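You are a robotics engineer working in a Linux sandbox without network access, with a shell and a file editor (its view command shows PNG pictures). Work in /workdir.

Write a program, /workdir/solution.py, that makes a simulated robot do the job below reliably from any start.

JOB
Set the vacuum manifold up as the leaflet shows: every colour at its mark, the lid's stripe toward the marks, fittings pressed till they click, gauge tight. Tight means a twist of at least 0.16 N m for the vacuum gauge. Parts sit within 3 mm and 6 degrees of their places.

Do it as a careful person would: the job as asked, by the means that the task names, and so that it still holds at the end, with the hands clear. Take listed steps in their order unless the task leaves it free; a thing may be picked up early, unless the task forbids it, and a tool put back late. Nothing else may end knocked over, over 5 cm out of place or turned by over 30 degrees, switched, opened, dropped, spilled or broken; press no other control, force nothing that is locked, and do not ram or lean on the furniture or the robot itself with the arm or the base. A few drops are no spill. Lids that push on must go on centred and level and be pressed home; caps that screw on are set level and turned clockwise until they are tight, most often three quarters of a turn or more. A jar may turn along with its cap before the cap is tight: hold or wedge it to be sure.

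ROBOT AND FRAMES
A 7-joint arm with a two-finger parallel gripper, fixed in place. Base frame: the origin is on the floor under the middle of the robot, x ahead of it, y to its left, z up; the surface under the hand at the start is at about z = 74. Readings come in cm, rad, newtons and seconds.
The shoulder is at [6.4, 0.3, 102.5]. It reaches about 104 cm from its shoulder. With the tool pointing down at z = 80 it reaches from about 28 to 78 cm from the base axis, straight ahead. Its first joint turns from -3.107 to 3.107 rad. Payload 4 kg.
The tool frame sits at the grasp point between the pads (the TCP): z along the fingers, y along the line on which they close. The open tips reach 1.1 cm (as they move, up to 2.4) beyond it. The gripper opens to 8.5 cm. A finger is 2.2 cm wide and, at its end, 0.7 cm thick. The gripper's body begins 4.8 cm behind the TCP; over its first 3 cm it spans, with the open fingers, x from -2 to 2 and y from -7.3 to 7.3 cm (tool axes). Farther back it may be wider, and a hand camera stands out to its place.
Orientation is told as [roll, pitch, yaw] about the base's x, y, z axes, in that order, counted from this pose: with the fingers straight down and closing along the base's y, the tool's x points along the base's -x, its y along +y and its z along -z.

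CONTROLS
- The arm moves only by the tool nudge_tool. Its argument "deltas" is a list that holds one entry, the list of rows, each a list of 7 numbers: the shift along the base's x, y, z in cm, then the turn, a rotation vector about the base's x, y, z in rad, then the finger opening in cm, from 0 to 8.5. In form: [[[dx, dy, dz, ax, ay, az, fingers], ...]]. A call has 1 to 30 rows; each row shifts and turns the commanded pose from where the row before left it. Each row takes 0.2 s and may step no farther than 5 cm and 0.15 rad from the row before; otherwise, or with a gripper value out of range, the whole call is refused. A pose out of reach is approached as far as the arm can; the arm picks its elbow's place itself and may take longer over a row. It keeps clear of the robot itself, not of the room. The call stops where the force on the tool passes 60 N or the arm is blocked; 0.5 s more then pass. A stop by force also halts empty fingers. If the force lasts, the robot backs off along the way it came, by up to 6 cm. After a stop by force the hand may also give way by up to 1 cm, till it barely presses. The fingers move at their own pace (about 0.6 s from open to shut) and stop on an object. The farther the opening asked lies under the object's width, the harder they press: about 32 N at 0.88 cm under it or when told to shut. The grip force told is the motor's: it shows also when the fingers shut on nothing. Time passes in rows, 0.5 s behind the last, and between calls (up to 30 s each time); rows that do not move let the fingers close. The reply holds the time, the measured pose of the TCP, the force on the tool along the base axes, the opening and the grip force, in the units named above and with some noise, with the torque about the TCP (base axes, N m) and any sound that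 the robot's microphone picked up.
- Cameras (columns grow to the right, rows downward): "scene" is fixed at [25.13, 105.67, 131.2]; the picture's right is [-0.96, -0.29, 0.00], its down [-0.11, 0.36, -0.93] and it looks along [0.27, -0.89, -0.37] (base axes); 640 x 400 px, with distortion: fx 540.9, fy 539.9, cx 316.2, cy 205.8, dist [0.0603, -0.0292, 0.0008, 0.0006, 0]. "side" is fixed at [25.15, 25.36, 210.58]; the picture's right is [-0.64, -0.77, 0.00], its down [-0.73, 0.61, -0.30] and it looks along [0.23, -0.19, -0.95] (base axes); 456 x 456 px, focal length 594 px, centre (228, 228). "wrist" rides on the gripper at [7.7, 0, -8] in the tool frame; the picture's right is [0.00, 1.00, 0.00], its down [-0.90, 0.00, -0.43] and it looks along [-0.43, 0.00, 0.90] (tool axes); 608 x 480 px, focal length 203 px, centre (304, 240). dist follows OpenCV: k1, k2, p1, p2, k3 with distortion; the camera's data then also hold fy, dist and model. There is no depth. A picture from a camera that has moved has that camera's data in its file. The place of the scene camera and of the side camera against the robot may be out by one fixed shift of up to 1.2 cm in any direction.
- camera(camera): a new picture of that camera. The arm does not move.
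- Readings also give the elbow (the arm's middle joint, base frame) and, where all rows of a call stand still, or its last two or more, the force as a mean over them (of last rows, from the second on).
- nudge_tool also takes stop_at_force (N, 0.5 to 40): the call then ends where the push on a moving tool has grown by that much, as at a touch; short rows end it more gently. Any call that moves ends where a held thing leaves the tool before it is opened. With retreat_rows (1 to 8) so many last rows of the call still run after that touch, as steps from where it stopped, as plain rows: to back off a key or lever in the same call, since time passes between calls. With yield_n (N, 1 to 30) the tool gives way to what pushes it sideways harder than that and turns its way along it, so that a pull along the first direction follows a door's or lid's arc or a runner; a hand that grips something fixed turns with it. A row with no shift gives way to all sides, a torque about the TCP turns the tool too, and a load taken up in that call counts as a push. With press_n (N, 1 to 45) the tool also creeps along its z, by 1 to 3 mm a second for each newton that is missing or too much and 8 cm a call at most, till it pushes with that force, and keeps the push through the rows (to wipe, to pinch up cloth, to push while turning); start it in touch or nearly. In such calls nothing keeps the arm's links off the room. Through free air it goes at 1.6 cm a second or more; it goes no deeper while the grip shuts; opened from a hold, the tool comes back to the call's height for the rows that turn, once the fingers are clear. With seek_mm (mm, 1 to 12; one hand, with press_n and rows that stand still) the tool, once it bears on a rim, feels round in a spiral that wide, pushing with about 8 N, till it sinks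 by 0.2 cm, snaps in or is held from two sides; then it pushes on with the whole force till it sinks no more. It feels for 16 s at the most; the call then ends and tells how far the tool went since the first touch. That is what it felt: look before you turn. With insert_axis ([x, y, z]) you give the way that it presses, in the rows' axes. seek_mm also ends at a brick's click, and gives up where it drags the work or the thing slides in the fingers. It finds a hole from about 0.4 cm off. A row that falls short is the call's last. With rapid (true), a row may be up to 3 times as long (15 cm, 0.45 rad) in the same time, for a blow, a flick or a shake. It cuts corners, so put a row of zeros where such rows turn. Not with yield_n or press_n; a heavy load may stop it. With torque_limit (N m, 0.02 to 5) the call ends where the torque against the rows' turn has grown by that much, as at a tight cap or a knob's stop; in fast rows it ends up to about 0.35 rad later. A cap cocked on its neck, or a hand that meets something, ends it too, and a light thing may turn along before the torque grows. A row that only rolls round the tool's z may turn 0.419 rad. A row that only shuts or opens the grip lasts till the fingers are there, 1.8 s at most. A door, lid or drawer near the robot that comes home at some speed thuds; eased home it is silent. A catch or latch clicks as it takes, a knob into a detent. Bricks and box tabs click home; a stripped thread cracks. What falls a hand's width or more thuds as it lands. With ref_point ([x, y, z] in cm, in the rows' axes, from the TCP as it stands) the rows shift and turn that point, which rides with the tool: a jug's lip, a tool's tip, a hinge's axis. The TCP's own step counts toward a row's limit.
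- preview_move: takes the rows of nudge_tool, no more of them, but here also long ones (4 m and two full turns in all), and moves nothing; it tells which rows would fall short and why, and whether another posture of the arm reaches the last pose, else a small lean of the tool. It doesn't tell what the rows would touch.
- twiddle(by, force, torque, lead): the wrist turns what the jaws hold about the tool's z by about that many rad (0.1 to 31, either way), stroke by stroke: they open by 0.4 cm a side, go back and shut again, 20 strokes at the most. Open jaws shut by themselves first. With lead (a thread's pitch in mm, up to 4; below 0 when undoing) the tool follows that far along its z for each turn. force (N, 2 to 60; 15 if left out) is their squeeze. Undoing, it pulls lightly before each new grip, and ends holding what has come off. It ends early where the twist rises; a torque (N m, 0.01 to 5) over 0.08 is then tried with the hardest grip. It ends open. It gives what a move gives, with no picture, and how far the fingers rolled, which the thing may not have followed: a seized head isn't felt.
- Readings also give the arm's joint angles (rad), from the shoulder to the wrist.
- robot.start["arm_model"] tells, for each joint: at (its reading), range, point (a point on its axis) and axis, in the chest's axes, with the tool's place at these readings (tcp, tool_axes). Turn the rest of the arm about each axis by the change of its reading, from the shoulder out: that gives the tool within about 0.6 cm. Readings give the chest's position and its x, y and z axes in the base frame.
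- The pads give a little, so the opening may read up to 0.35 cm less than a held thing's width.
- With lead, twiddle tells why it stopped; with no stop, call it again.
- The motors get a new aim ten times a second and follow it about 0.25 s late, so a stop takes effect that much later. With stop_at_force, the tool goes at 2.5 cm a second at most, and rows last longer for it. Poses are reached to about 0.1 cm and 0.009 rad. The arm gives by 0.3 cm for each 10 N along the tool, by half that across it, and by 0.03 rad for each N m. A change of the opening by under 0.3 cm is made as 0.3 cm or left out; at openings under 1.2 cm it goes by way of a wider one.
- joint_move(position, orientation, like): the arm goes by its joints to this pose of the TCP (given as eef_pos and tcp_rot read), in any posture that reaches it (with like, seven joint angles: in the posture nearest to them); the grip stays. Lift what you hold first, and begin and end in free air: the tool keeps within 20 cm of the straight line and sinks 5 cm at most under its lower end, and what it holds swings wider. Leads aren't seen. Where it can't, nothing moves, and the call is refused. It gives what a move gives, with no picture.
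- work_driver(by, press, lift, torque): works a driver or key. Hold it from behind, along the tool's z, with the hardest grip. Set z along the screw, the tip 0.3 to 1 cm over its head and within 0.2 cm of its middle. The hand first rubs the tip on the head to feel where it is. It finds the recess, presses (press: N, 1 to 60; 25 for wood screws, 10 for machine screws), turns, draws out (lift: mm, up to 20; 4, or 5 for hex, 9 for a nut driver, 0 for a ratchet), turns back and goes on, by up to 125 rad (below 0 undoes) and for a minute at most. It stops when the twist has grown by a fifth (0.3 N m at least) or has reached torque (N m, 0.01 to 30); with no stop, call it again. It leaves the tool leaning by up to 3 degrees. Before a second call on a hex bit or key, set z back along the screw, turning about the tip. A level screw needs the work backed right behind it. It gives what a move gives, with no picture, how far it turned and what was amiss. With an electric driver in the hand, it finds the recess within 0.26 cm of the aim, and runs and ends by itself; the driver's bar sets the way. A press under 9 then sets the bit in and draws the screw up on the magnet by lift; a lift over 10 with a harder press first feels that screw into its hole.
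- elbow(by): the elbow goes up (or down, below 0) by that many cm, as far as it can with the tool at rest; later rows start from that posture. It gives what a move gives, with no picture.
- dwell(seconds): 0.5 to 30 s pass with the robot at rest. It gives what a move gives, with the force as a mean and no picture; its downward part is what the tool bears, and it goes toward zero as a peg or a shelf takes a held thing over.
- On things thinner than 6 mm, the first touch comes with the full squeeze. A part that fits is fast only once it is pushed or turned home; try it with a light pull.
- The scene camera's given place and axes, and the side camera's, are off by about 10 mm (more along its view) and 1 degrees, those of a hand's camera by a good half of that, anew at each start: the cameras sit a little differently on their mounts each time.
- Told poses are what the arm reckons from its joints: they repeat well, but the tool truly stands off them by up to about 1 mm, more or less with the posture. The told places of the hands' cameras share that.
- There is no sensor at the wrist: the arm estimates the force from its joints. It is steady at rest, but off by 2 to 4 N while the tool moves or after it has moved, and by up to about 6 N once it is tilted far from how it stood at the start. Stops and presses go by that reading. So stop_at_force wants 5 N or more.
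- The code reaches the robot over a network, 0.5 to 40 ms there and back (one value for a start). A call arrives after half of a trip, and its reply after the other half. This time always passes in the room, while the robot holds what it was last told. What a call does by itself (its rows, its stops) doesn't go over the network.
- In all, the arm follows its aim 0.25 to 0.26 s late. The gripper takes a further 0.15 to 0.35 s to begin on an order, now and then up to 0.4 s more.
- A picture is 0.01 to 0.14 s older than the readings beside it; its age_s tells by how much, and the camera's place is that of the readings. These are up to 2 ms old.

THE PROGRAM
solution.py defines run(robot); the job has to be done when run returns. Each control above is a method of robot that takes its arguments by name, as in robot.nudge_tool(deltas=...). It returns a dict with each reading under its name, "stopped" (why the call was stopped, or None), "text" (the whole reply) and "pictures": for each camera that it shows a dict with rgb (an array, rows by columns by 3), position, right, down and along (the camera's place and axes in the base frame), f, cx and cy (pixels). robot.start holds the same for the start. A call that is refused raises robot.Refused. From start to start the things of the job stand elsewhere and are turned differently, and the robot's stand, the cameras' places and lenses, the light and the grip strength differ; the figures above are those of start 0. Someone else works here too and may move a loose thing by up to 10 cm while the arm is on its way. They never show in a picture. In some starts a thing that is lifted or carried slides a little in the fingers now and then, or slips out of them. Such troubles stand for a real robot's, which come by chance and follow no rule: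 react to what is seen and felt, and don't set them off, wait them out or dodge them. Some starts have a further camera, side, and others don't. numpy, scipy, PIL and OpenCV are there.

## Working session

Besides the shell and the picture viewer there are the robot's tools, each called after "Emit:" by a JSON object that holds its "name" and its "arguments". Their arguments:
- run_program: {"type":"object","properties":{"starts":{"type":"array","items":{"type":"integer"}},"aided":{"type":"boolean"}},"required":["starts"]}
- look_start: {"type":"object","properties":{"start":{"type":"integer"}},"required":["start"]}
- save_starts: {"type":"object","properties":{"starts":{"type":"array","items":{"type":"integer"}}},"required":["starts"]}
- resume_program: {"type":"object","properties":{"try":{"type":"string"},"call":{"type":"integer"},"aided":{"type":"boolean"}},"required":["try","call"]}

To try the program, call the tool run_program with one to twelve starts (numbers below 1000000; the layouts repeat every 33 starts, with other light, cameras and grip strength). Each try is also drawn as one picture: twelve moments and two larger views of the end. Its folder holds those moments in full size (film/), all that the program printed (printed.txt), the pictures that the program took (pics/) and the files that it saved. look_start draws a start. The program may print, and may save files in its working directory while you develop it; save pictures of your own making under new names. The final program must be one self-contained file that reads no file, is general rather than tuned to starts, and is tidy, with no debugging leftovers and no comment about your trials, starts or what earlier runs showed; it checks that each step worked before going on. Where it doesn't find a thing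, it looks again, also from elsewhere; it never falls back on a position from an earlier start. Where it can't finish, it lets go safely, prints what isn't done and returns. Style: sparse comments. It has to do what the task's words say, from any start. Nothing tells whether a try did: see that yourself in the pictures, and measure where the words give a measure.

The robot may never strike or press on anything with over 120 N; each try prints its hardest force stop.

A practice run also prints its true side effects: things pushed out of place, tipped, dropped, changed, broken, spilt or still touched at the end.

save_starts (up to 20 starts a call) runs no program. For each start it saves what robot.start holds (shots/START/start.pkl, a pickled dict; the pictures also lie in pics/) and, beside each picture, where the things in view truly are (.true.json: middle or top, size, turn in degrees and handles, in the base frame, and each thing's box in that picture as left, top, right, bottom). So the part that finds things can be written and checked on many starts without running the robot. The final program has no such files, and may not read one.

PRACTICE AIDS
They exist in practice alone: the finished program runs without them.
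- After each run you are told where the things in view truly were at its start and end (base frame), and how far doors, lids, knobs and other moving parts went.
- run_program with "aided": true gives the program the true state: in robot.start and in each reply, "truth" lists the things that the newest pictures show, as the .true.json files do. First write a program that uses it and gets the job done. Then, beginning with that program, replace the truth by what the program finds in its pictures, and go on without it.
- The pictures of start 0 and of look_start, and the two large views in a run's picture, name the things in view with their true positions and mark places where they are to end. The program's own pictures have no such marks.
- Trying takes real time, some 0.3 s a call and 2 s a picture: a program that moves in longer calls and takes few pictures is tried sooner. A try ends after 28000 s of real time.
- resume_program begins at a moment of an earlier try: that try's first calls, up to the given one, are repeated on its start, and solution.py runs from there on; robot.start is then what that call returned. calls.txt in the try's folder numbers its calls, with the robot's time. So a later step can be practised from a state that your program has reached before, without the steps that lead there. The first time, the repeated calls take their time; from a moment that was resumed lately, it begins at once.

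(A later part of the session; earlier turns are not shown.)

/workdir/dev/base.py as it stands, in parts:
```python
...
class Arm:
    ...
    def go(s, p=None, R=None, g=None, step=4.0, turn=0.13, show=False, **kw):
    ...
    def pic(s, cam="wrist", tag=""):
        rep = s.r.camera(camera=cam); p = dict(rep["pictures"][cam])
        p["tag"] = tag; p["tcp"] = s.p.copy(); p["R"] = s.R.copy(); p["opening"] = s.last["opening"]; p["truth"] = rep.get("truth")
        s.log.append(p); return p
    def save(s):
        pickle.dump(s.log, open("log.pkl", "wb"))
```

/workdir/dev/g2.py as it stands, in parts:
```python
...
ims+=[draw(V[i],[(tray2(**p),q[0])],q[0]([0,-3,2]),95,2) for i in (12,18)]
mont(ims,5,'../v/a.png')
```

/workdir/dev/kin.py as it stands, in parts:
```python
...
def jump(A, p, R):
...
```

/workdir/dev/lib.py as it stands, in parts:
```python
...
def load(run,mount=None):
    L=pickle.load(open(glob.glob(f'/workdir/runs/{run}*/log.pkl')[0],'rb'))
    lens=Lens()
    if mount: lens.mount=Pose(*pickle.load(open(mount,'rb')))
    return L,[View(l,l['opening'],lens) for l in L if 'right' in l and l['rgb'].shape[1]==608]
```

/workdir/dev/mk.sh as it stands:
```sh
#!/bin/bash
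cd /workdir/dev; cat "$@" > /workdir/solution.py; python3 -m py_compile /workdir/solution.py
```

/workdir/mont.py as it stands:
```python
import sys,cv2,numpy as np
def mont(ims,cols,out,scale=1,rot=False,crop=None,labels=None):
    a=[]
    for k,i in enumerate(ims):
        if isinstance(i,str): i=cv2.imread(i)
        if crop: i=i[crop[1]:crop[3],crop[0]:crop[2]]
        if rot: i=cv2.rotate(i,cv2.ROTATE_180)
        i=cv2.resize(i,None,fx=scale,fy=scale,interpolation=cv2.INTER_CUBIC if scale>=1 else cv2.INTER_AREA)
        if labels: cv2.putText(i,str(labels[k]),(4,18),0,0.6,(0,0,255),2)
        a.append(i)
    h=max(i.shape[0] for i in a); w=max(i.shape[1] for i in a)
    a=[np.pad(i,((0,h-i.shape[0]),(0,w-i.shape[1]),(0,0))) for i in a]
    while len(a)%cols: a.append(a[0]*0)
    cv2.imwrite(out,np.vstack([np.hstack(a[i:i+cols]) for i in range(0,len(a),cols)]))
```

View /workdir/v/a.png

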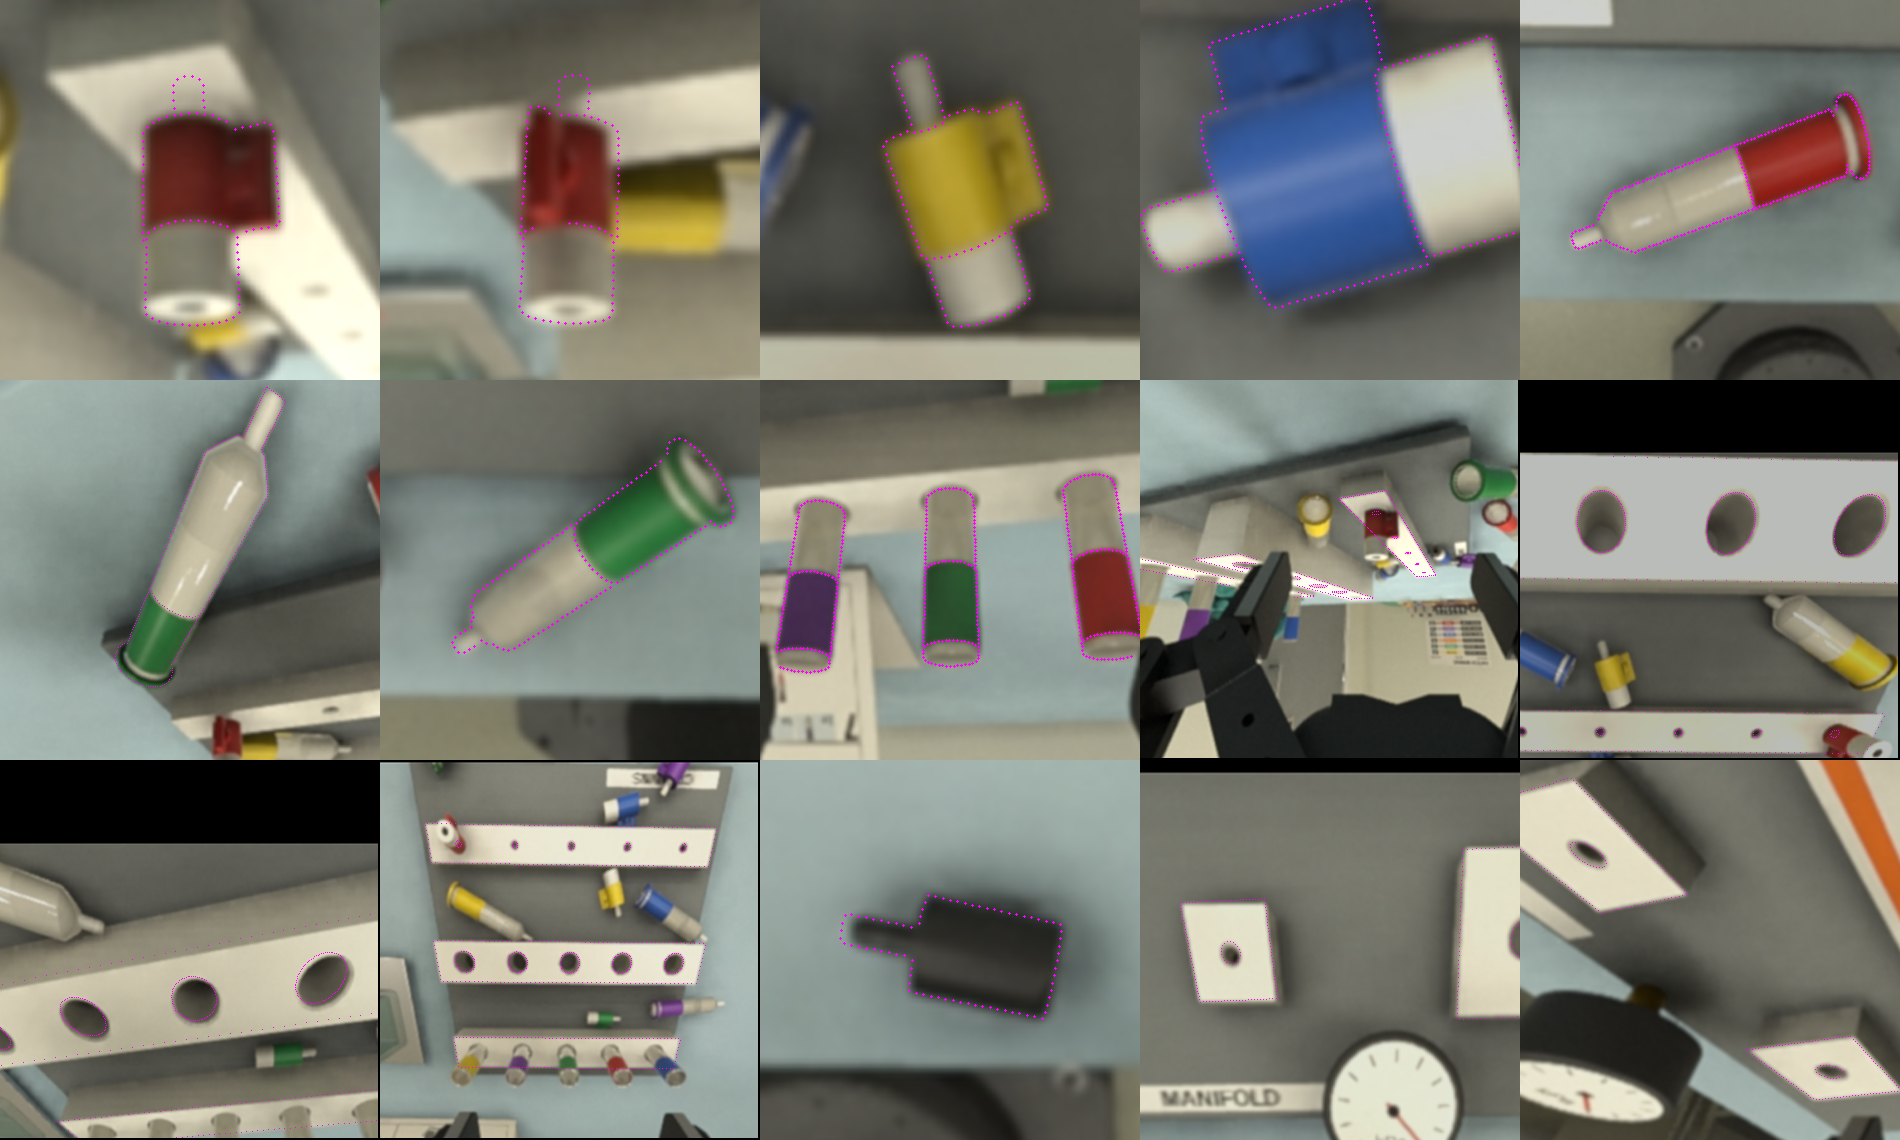

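```bash
cd /workdir/dev; cat ../shots/6/pics/000_side.json; echo; cat > ex3.py <<'E'
def run(robot):
    A = Arm(robot)
    c = robot.start["pictures"]["side"]
    al = np.array(c["along"]); P = np.array(c["position"]) + al * 55
    print(P)
    zt = np.array([1.0, 0, 0]); zt -= al * (zt @ al); zt /= np.linalg.norm(zt)
    P = P + zt * 10
    for yv, gs in ((al, (1.5,)), (np.cross(al, zt), (1.5, 4.5, 8.5))):
        R = np.column_stack([np.cross(yv, zt), yv, zt])
        if jump(A, P, R):
            for g in gs:
                A.go(g=g); A.go(g=g); A.pic("side", tag=str(g)); A.pic("wrist")
    A.save()
E
./mk.sh base.py kin.py ex3.py
```

```text
{"position": [7.87, -2.45, 212.8], "right": [-0.0797, -0.9968, 0.0], "down": [-0.9418, 0.0753, -0.3275], "along": [0.3265, -0.0261, -0.9449], "f": 626.4, "cx": 228.0, "cy": 228.0, "age_s": 0.038}
```

Emit:
{"name": "run_program", "arguments": {"starts": [6]}}

```text
start 6: the program ran to its end; ended at 21 s after 14 calls; force stops 0; side effects: none; picture: runs/006_start6/film.png
truly, at the start (base frame, cm): manifold tank middle [67.2, -9.2, 79.1], turned -91.0 degrees; collection rack middle [72.4, -38.4, 79.0], turned 95.0 degrees; manifold lid middle [61.9, -38.5, 76.4], turned 90.0 degrees; red collection tube middle [66.7, 24.7, 79.2], turned -90.0 degrees; yellow collection tube middle [66.7, 12.1, 79.2], turned -90.0 degrees; green collection tube middle [66.7, 20.5, 79.2], turned -90.0 degrees; blue collection tube middle [66.7, 28.9, 79.2], turned -90.0 degrees; purple collection tube middle [66.7, 16.3, 79.2], turned -90.0 degrees; red stopcock middle [46.7, 27.3, 75.6], turned 140.0 degrees; red filter column middle [44.3, 31.8, 74.8], turned 141.0 degrees; yellow stopcock middle [41.2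, 18.5, 74.5], turned 114.0 degrees; yellow filter column middle [61.2, 28.7, 75.9], turned -10.0 degrees; green stopcock middle [46.8, 19.2, 75.6], turned 167.0 degrees; green filter column middle [41.6, 22.9, 74.8], turned 12.0 degrees; blanking plug middle [42.5, -28.9, 74.6], turned -153.0 degrees; blue stopcock middle [54.0, 19.0, 75.6], turned -150.0 degrees
truly, at the end (base frame, cm): manifold tank middle [67.2, -9.2, 79.1], turned -91.0 degrees; collection rack middle [72.4, -38.4, 79.0], turned 95.0 degrees; manifold lid middle [61.9, -38.5, 76.4], turned 90.0 degrees; red collection tube middle [66.7, 24.7, 79.2], turned -90.0 degrees; yellow collection tube middle [66.7, 12.1, 79.2], turned -90.0 degrees; green collection tube middle [66.7, 20.5, 79.2], turned -90.0 degrees; blue collection tube middle [66.7, 28.9, 79.2], turned -90.0 degrees; purple collection tube middle [66.7, 16.3, 79.2], turned -90.0 degrees; red stopcock middle [46.7, 27.3, 75.6], turned 140.0 degrees; red filter column middle [44.3, 31.8, 74.8], turned 141.0 degrees; yellow stopcock middle [41.2, 18.5, 74.5], turned 114.0 degrees; yellow filter column middle [61.2, 28.7, 75.9], turned -10.0 degrees; green stopcock middle [46.8, 19.2, 75.6], turned 167.0 degrees; green filter column middle [41.6, 22.9, 74.8], turned 12.0 degrees; blanking plug middle [42.5, -28.9, 74.6], turned -153.0 degrees; blue stopcock middle [54.0, 19.0, 75.6], turned -150.0 degrees
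[ 25.8275  -3.8855 160.8305]
refused [ 35.3  -3.8 164.1] [ 1.02  0.59  3.07  1.6  -2.16  1.77 -0.66] it found no way there; nothing moved
jump [ 35.3  -3.8 164.1] want [ 0.8   0.6   3.05  1.6   0.84 -1.9  -2.33] got [-1.63 -0.57 -0.    1.6   1.25 -1.46 -2.08] err 0.04 0.003 dt 15.5 None
go [ 35.26  -3.77 164.11] err 0.03 0.002 F [0.8, 1.0, 0.1] op 1.48 0.1 q [-1.632, -0.572, -0.005, 1.599, 1.251, -1.457, -2.079] None []
go [ 35.27  -3.8  164.11] err 0.01 0.000 F [0.9, 1.0, 0.2] op 1.48 0.0 q [-1.632, -0.572, -0.005, 1.599, 1.251, -1.457, -2.079] None []
go [ 35.27  -3.79 164.11] err 0.00 0.000 F [0.8, 1.0, 0.1] op 4.47 0.1 q [-1.632, -0.572, -0.005, 1.599, 1.251, -1.457, -2.079] None []
go [ 35.27  -3.79 164.11] err 0.00 0.000 F [0.9, 1.0, 0.1] op 4.47 0.0 q [-1.632, -0.572, -0.005, 1.599, 1.251, -1.457, -2.079] None []
go [ 35.27  -3.79 164.11] err 0.00 0.000 F [0.7, 1.0, 0.1] op 8.48 0.0 q [-1.632, -0.572, -0.005, 1.599, 1.251, -1.457, -2.079] None []
go [ 35.27  -3.79 164.11] err 0.00 0.000 F [0.8, 1.0, 0.2] op 8.48 0.0 q [-1.632, -0.572, -0.005, 1.599, 1.251, -1.457, -2.079] None []
```

```bash
cd /workdir/dev; cat > g3.py <<'E'
from lib import *
L=pickle.load(open(glob.glob('/workdir/runs/006*/log.pkl')[0],'rb'))
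ims=[]
for k,l in enumerate([l for l in L if l['rgb'].shape[1]==456][:3]):
    S=26; zs,us=np.meshgrid(np.arange(-26,4,1/S),np.arange(-8,12,1/S))
    P=np.stack([us,0*us,zs],-1) if k==0 else np.stack([0*us,us-2,zs],-1)
    W=P@l['R'].T+l['tcp']; q=(W-l['position'])@np.c_[l['right'],l['down'],l['along']]
    uv=(q[...,:2]/q[...,2:]*l['f']+227.5).astype(np.float32)
    im=cv2.remap(l['rgb'][:,:,::-1].copy(),uv,None,cv2.INTER_CUBIC); im=(255*(im/255.)**0.6).astype(np.uint8)
    for z in range(-26,4,2): cv2.line(im,(int((z+26)*S),0),(int((z+26)*S),999),(0,0,255) if z%10==0 else (255,100,0),1); cv2.putText(im,str(z),(int((z+26)*S),12),0,.4,(0,0,0))
    for u in range(-8,12,2): cv2.line(im,(0,int((u+8)*S)),(999,int((u+8)*S)),(255,100,0),1); cv2.putText(im,str(u if k==0 else u-2),(0,int((u+8)*S)),0,.4,(0,0,0))
    ims.append(im)
ims.append(L[1]['rgb'][:,:,::-1].copy()); ims[-1]=(255*(ims[-1]/255.)**0.6).astype(np.uint8)
mont(ims,2,'../v/a.png')
E
python3 g3.py
```

```text
(no output)
```

View /workdir/v/a.png

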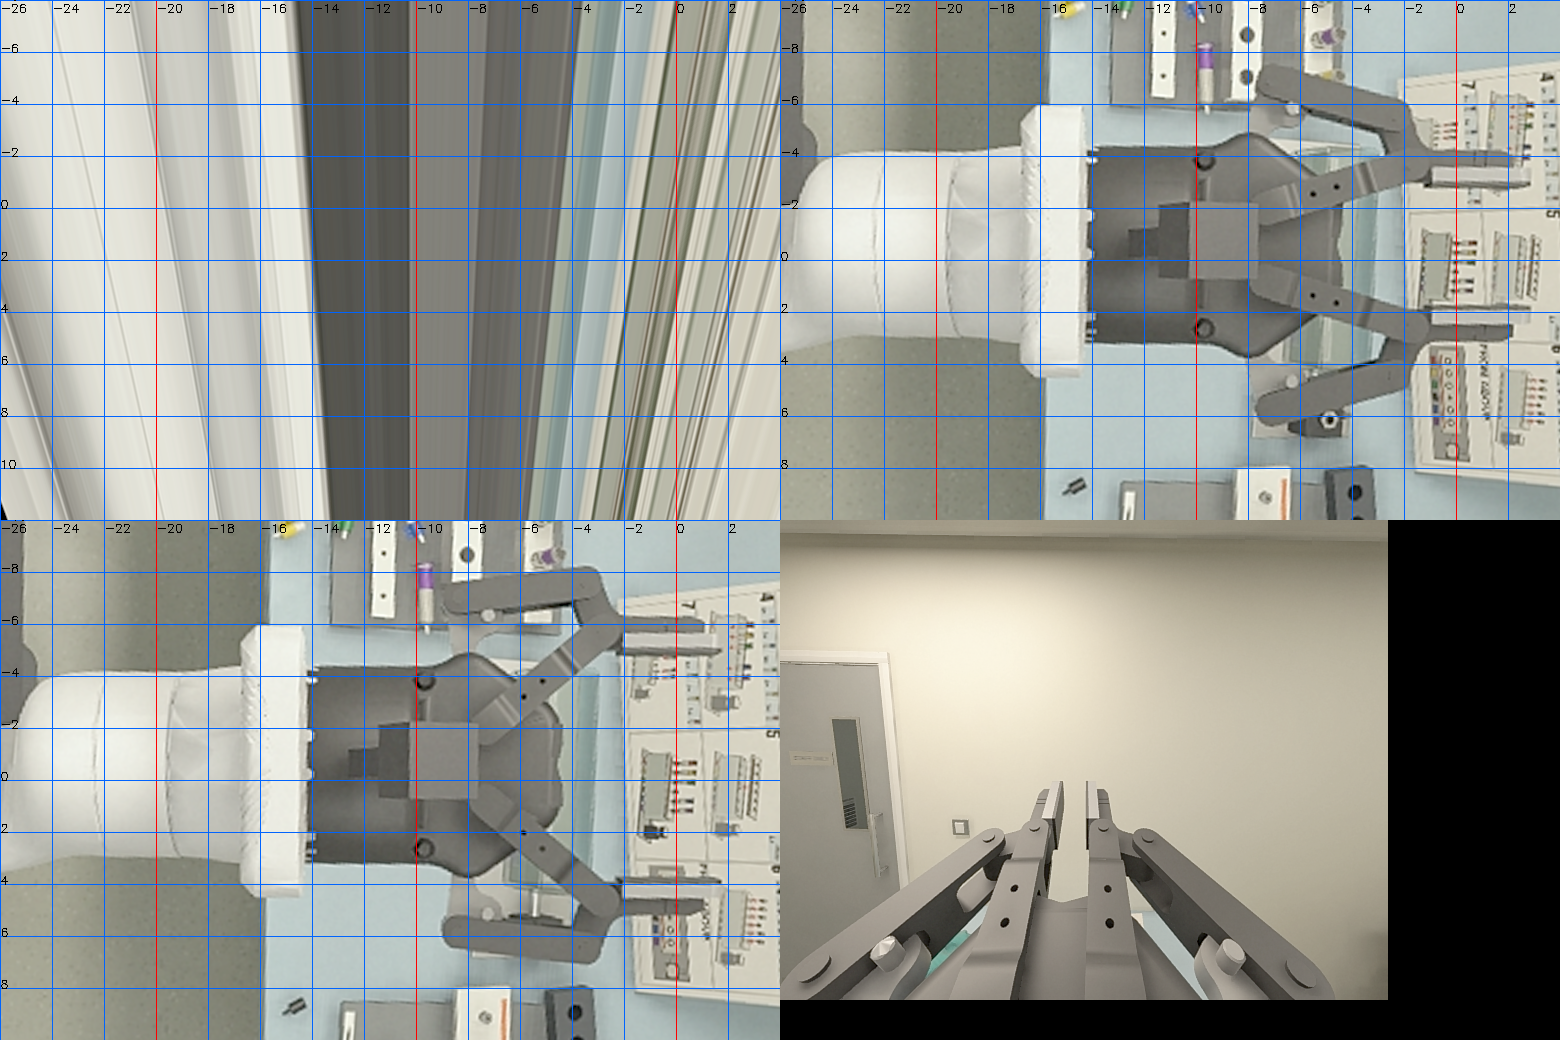

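```bash
cd /workdir; ls; ls src dev runs; wc -l src/* dev/*.py; cat src/a_head.py src/b_const.py
```

```text
__pycache__
dev
mont.py
pics
runs
shots
solution.py
src
start0
tr.py
v
dev:
base.py
cal0.py
cal1.py
ex1.py
ex2.py
ex3.py
g1.py
g2.py
g3.py
kin.py
lib.py
mk.sh
mount1.pkl

runs:
003_start1
004_start1
005_start1
006_start6

src:
a_head.py
b_const.py
c_vision.py
   79 src/a_head.py
   18 src/b_const.py
  279 src/c_vision.py
   39 dev/base.py
   53 dev/cal0.py
   32 dev/cal1.py
   24 dev/ex1.py
   40 dev/ex2.py
   13 dev/ex3.py
   30 dev/g1.py
   46 dev/g2.py
   14 dev/g3.py
   40 dev/kin.py
   54 dev/lib.py
  761 total
"""Sets up the vacuum manifold: gauge, rack, tubes, lid, stopcocks and plug, filter columns."""
import cv2
import numpy as np
from scipy.spatial.transform import Rotation

PI = np.pi
X, Y, Z = np.eye(3)
DOWN = np.diag([-1.0, 1.0, -1.0])
deg = np.radians


def unit(v):
    v = np.asarray(v, float)
    return v / np.linalg.norm(v)


def turn(w):
    return cv2.Rodrigues(np.asarray(w, float))[0]


def rotvec(R):
    return Rotation.from_matrix(R).as_rotvec()


def wrap(a):
    return (a + PI) % (2 * PI) - PI


def heading(v):
    return np.arctan2(v[1], v[0])


def level(angle):
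    return np.array([np.cos(angle), np.sin(angle), 0.0])


def between(a, b):
    return np.arccos(np.clip(unit(a) @ unit(b), -1, 1))


def align(a, b):
    """The shortest rotation that takes direction a to direction b."""
    c = np.cross(a, b)
    n = np.linalg.norm(c)
    return turn(c / n * between(a, b)) if n > 1e-9 else np.eye(3)


class Pose:
    def __init__(self, p=(0, 0, 0), R=np.eye(3)):
        self.p, self.R = np.array(p, float), np.array(R, float)

    def __call__(self, points):
        return np.asarray(points, float) @ self.R.T + self.p

    def __mul__(self, other):
        return Pose(self(other.p), self.R @ other.R)

    def __add__(self, shift):
        return Pose(self.p + shift, self.R)

    def inv(self):
        return Pose(-self.p @ self.R, self.R.T)

    def moved(self, twist):
        """Shifted by twist[:3] and turned about its origin by twist[3:], both in the outer axes."""
        return Pose(self.p + twist[:3], turn(twist[3:]) @ self.R)

    def toward(self, other, t):
        return self.moved(t * np.r_[other.p - self.p, rotvec(other.R @ self.R.T)])

    @property
    def yaw(self):
        return heading(self.R[:, 0])


def flat(p, yaw=0.0):
    return Pose(p, turn(Z * yaw))


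TABLE = 74.0


def finger_tip(opening):
    return np.sqrt(5.749 ** 2 - (opening / 2 - 0.57) ** 2) - 3.3


def finger_solids(opening):
    """Convex pieces that cover the fingers and the palm, in the tool frame."""
    w, tip = opening / 2, finger_tip(opening)
    half = [corners((-1.1, w, tip - 3.75), (1.1, w + 0.7, tip)),
            np.r_[corners((-0.8, w + 0.7, tip - 3.75), (0.8, w + 1.4, tip - 1.8)), corners((-0.8, w + 0.7, tip - 0.5), (0.8, w + 0.7, tip - 0.5))],
            np.r_[corners((-1.4, w + 0.2, tip - 4.9), (1.4, w + 1.6, tip - 3.6)), corners((-1.4, w + 2.0, tip - 5.7), (1.4, w + 3.1, tip - 4.5))],
            np.r_[corners((-1.95, w + 0.1, tip - 5.0), (1.95, w + 1.4, tip - 3.85)), corners((-1.95, 0.7, -8.3), (1.95, 1.9, -7.2))],
            np.r_[corners((-1.2, w + 1.9, tip - 5.7), (1.2, w + 3.2, tip - 4.5)), corners((-1.2, 3.0, -9.0), (1.2, w / 2 + 4.7, -7.5))]]
    return half + [solid * (1, -1, 1) for solid in half] + [corners((-3, -3.2, -9), (3.0, 3.2, -7.4))]
```

```bash
cd /workdir; cat src/c_vision.py
```

```text
# ---------------------------------------------------------------- pictures and model fitting

TABLE_RGB = np.array([0.62, 0.68, 0.66], np.float32)
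HUES = {"red": (5, 13), "orange": (24, 11), "yellow": (51, 15), "green": (128, 24), "blue": (217, 17), "purple": (274, 24)}
MOUNT = Pose((7.7, 0, -8), Rotation.from_matrix([[0, -0.9029, -0.4299], [1, 0, 0], [0, -0.4299, 0.9029]]).as_matrix())


def ramp(x, lo, hi):
    return np.clip((x - lo) / (hi - lo), 0, 1)


class Lens:
    """What is learnt about the wrist camera: where it sits on the tool, and the table's colour in it."""

    def __init__(self):
        self.mount, self.table, self.gain = MOUNT, None, 1.0

    def learn_colour(self, view):
        x, y = np.meshgrid(np.arange(45.0, 85), np.arange(-50.0, 60))
        uv, depth = view.project(np.c_[x.ravel(), y.ravel(), np.full(x.size, TABLE)])
        c = look_up(view.raw, uv[(depth > 0) & view.open_at(uv)])
        c = c[c.mean(1) > 0.4 * np.percentile(c.mean(1), 90)]
        c = c[c[:, 2] / c[:, 0] > np.median(c[:, 2] / c[:, 0])]
        chroma = c / c[:, 1:2]
        centre = np.median(chroma, 0)
        for _ in range(5):
            centre = np.median(chroma[np.abs(chroma - centre).max(1) < 0.04], 0)
        self.table = centre.astype(np.float32)

    def balance(self, raw):
        rgb = raw * (TABLE_RGB / TABLE_RGB[1] / self.table)
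        c = cv2.resize(rgb, None, fx=0.25, fy=0.25, interpolation=cv2.INTER_AREA).reshape(-1, 3)
        c = c[c[:, 1] > 0.3]
        table = np.abs(c / c[:, 1:2] - TABLE_RGB / TABLE_RGB[1]).max(1) < 0.03
        if table.sum() > 300:
            self.gain = float(TABLE_RGB[1] / np.median(c[table, 1]))
        return rgb * self.gain


def look_up(image, uv):
    uv = np.asarray(uv, np.float32)
    n = uv.size // 2
    grid = np.resize(uv.reshape(-1, 2), (n // 1024 + 1, 1024, 2)) if n else np.zeros((1, 1024, 2), np.float32)
    out = cv2.remap(image, grid, None, cv2.INTER_LINEAR, borderMode=cv2.BORDER_REPLICATE)
    return out.reshape(-1, *image.shape[2:])[:n].reshape(uv.shape[:-1] + image.shape[2:])


class View:
    def __init__(self, picture, opening, lens):
        told = Pose(picture["position"], Rotation.from_matrix(np.c_[picture["right"], picture["down"], picture["along"]]).as_matrix())
        self.tool, self.lens, self.opening = told * MOUNT.inv(), lens, opening
        self.raw = np.asarray(picture["rgb"], np.float32) / 255
        self.f, self.centre = picture["f"], np.array([picture["cx"], picture["cy"]]) - 0.5
        self.maps, self.blockers = {}, []
        self.draw_gripper()
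        if lens.table is None:
            lens.learn_colour(self)
        self.rgb = cv2.GaussianBlur(lens.balance(self.raw), (0, 0), 0.6)
        self.hsv = cv2.cvtColor(self.rgb, cv2.COLOR_RGB2HSV)

    @property
    def eye(self):
        return self.tool * self.lens.mount

    def project(self, points, eye=None):
        eye = eye or self.eye
        q = (np.asarray(points, float) - eye.p) @ eye.R
        return q[..., :2] / np.maximum(q[..., 2:], 0.2) * self.f + self.centre, q[..., 2]

    def rays(self, uv):
        uv = np.asarray(uv, float)
        return np.concatenate([(uv - self.centre) / self.f, np.ones(uv.shape[:-1] + (1,))], -1) @ self.eye.R.T

    def on_plane(self, uv, z):
        ray, o = self.rays(uv), self.eye.p
        return o + ray * (z - o[2]) / np.minimum(ray[..., 2:], -0.02)

    def draw_gripper(self):
        mask = np.ones(self.raw.shape[:2], np.uint8)
        for solid in finger_solids(self.opening):
            uv = self.project(self.tool(solid))[0]
            cv2.fillConvexPoly(mask, cv2.convexHull(np.clip(uv, -3000, 3000).astype(np.int32)), 0)
        mask = cv2.erode(mask, np.ones((5, 5), np.uint8))
        mask[:3], mask[-3:], mask[:, :3], mask[:, -3:] = 0, 0, 0, 0
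        self.free = mask.astype(np.float32)

    def open_at(self, uv):
        return look_up(self.free, uv) > 0.5

    def sees(self, points, blockers=()):
        uv, depth = self.project(points)
        ok = (depth > 1) & self.open_at(uv)
        for box in blockers:
            ok &= ~box.hides(points, self.eye.p)
        return ok

    def share(self, kind):
        """How well each pixel matches a kind of surface, from 0 to 1."""
        if kind not in self.maps:
            h, s, v = cv2.split(self.hsv)
            if kind in HUES:
                hue, width = HUES[kind]
                off = np.abs((h - hue + 180) % 360 - 180)
                floor = 0.33 if kind in ("yellow", "orange") else 0.24
                m = ramp(off, width + 5, width - 3) * ramp(s, floor, floor + 0.2) * ramp(v, 0.08, 0.16)
            elif kind == "pale":
                r, g, b = cv2.split(self.rgb)
                m = ramp((r - b) / (g + 0.05), 0.0, 0.07) * ramp(v, 0.3, 0.55) * ramp(s, 0.42, 0.3)
            elif kind == "dark":
                m = ramp(v, 0.34, 0.22) * ramp(s * v, 0.14, 0.08)
            else:
                m = np.ones_like(v)
            self.maps[kind] = m.astype(np.float32)
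        return self.maps[kind]


class Box:
    def __init__(self, pose, lo, hi, name=""):
        self.pose, self.name = pose * Pose((np.array(lo) + hi) / 2), name
        self.half = np.abs(np.array(hi, float) - lo) / 2

    def distance(self, points):
        d = np.abs((points - self.pose.p) @ self.pose.R) - self.half
        return np.linalg.norm(np.maximum(d, 0), axis=-1) + np.minimum(d.max(-1), 0)

    def hides(self, points, eye):
        o = (eye - self.pose.p) @ self.pose.R
        d = (points - eye) @ self.pose.R + 1e-9
        a, b = (-self.half - o) / d, (self.half - o) / d
        near, far = np.minimum(a, b).max(-1), np.maximum(a, b).min(-1)
        return (near < far) & (near < 0.985) & (far > 0)


class Shape:
    """A convex piece of a model: a solid, or a patch on one that shows from the side its normal points to."""

    def __init__(self, points, kind, normal=None, on=None, weight=1.0):
        self.points, self.kind, self.normal, self.on, self.weight = np.array(points, float), kind, normal, on, weight
        self.centre = self.points.mean(0)


def ring(radius, z, x=0.0, y=0.0, n=20):
    a = np.arange(n) * 2 * PI / n
    radius *= 1 + (PI / n) ** 2 / 3
    return np.c_[x + radius * np.cos(a), y + radius * np.sin(a), np.full(n, z)]


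def corners(lo, hi):
    return np.unique([[x, y, z] for x in (lo[0], hi[0]) for y in (lo[1], hi[1]) for z in (lo[2], hi[2])], axis=0)


def drum(kind, z0, z1, r0, r1=None, x=0.0, **more):
    return Shape(np.r_[ring(r0, z0, x), ring(r1 or r0, z1, x)], kind, **more)


def outline(model, pose, view, spacing=2.0, blockers=()):
    """Points on the visible edges of a model, with their picture normals and the shape each belongs to."""
    eye = view.eye
    local = pose.inv()(eye.p)
    drawn = []
    for k, shape in enumerate(model):
        if shape.normal is not None and unit(local - shape.centre) @ shape.normal < 0.12:
            continue
        uv, depth = view.project(pose(shape.points), eye)
        if depth.min() < 1:
            continue
        order = cv2.convexHull(uv.astype(np.float32), returnPoints=False).ravel()
        if len(order) < 3:
            continue
        a = uv[order]
        side = np.roll(a, -1, 0) - a
        length = np.linalg.norm(side, axis=1) + 1e-9
        normal = np.c_[side[:, 1], -side[:, 0]] / length[:, None]
        base = shape if shape.on is None else model[shape.on]
        far = np.linalg.norm(base.centre - local) - (shape.on is not None) * 1e-3 * (k + 1)
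        drawn.append((far, k, order, a, normal, length, depth[order]))
    out = []
    for far, k, order, a, normal, length, depth in drawn:
        shape = model[k]
        if shape.weight == 0:
            continue
        ends = np.cumsum(length)
        n = int(np.clip(ends[-1] / spacing, 8, 140))
        s = (np.arange(n) + 0.5) * ends[-1] / n
        i = np.searchsorted(ends, s)
        j = (i + 1) % len(a)
        t = 1 - (ends[i] - s) / length[i]
        uv = a[i] + (a[j] - a[i]) * t[:, None]
        t = (t * depth[i] / (t * depth[i] + (1 - t) * depth[j]))[:, None]
        points = shape.points[order[i]] * (1 - t) + shape.points[order[j]] * t
        keep = np.ones(n, bool)
        for far2, k2, _, a2, normal2, _, _ in drawn:
            if k2 != k and (far2 < far or model[k2].kind == shape.kind):
                if model[k2].on == k or shape.on == k2:
                    continue
                reach = ((uv + 0.5 * normal[i]) @ normal2.T - (a2 * normal2).sum(1)).max(1)
                keep &= reach > (1.0 if far2 < far else 0.0)
        keep &= view.sees(pose(points), blockers)
        out.append((points[keep], uv[keep], normal[i][keep], np.full(keep.sum(), k)))
    if not out:
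        return np.zeros((0, 3)), np.zeros((0, 2)), np.zeros((0, 2)), np.zeros(0, int)
    return tuple(np.concatenate(column) for column in zip(*out))


def find_edges(model, view, uv, normal, owner, reach):
    """For each outline point, the offset along its normal to the best edge, and that edge's strength."""
    steps = np.arange(-reach - 2, reach + 2.01, 0.5)
    line = uv[:, None] + steps[None, :, None] * normal[:, None]
    rgb = look_up(view.rgb, line)
    slope = rgb[:, 2:] - rgb[:, :-2]
    size = np.linalg.norm(slope, axis=2) / (0.25 + (rgb[:, 2:] + rgb[:, :-2]).mean(2) / 2)
    size = size[:, 3:-3]
    rise = (rgb[:, 8:] - rgb[:, :-8]).mean(2)
    match = np.ones_like(size)
    kinds = np.array([shape.kind for shape in model])[owner]
    for kind in set(kinds):
        rows = kinds == kind
        if kind in ("darker", "lighter"):
            match[rows] = rise[rows] * (1 if kind == "darker" else -1) > 0
        elif kind != "any":
            share = look_up(view.share(kind), line[rows])
            inner, outer = share[:, :-8], share[:, 8:]
            match[rows] = inner * (1 - outer * (1.0 if kind in HUES else 0.6))
            if kind == "dark":
                match[rows] *= rise[rows] > 0
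    steps = steps[4:-4]
    peak = np.zeros(size.shape, bool)
    peak[:, 1:-1] = (size[:, 1:-1] >= size[:, :-2]) & (size[:, 1:-1] > size[:, 2:])
    strength = np.tanh(size / 0.12) * match * peak
    best = np.argmax((strength + 0.1 * size * (strength > 0.2)) * np.exp(-0.5 * (steps / reach) ** 2), 1).clip(1, len(steps) - 2)
    rows = np.arange(len(uv))
    a, b, c = size[rows, best - 1], size[rows, best], size[rows, best + 1]
    return steps[best] + 0.5 * np.clip(0.5 * (a - c) / np.minimum(a - 2 * b + c, -1e-6), -1, 1), strength[rows, best]


class Fit:
    """A model's pose, the share of its outline that lies on picture edges, and how much outline was seen."""

    def __init__(self, pose, score, count, spread=None):
        self.pose, self.score, self.count, self.spread = pose, score, count, spread


def fit(model, place, sigma, views, reaches=(4, 3, 2, 1.5), blockers=(), start=None, spacing=2.0):
    """Fits the parameters x of place(x) -> Pose, each held near 0 by its sigma, to the edges in the views."""
    sigma = np.array(sigma, float)
    x = np.zeros(len(sigma)) if start is None else np.array(start, float)
    weights = np.array([shape.weight for shape in model])
    for reach in reaches:
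        pose = place(x)
        shifted = [place(x + d * 1e-4) for d in np.eye(len(x))]
        J, offset, strength, weight = [], [], [], []
        for view in views:
            points, uv, normal, owner = outline(model, pose, view, spacing, blockers)
            if not len(uv):
                continue
            o, s = find_edges(model, view, uv, normal, owner, reach)
            eye = view.eye
            base = view.project(pose(points), eye)[0]
            J.append(np.stack([((view.project(q(points), eye)[0] - base) * normal).sum(1) * 1e4 for q in shifted], 1))
            offset.append(o), strength.append(s), weight.append(weights[owner])
        if not J:
            return Fit(pose, 0.0, 0)
        J, offset, strength, weight = (np.concatenate(c) for c in (J, offset, strength, weight))
        step = np.zeros(len(x))
        for scale in (reach, reach / 2, reach / 3):
            w = weight * strength / (1 + ((offset - J @ step) / scale) ** 2) ** 2 * 0.5
            H = J.T @ (J * w[:, None]) + np.diag(sigma ** -2)
            step = np.linalg.solve(H, J.T @ (w * offset) - x / sigma ** 2)
        x = x + step
    near = np.exp(-0.5 * ((offset - J @ step) / 0.8) ** 2)
    result = Fit(place(x), float((weight * strength * near).sum() / weight.sum()), len(offset), np.sqrt(np.diag(np.linalg.inv(H))))
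    result.x = x
    return result


def fit_free(model, pose, views, shift=(1, 1, 1), tilt=0.1, spin=0.3, **more):
    return fit(model, pose.moved, [*shift, tilt, tilt, spin], views, **more)
```

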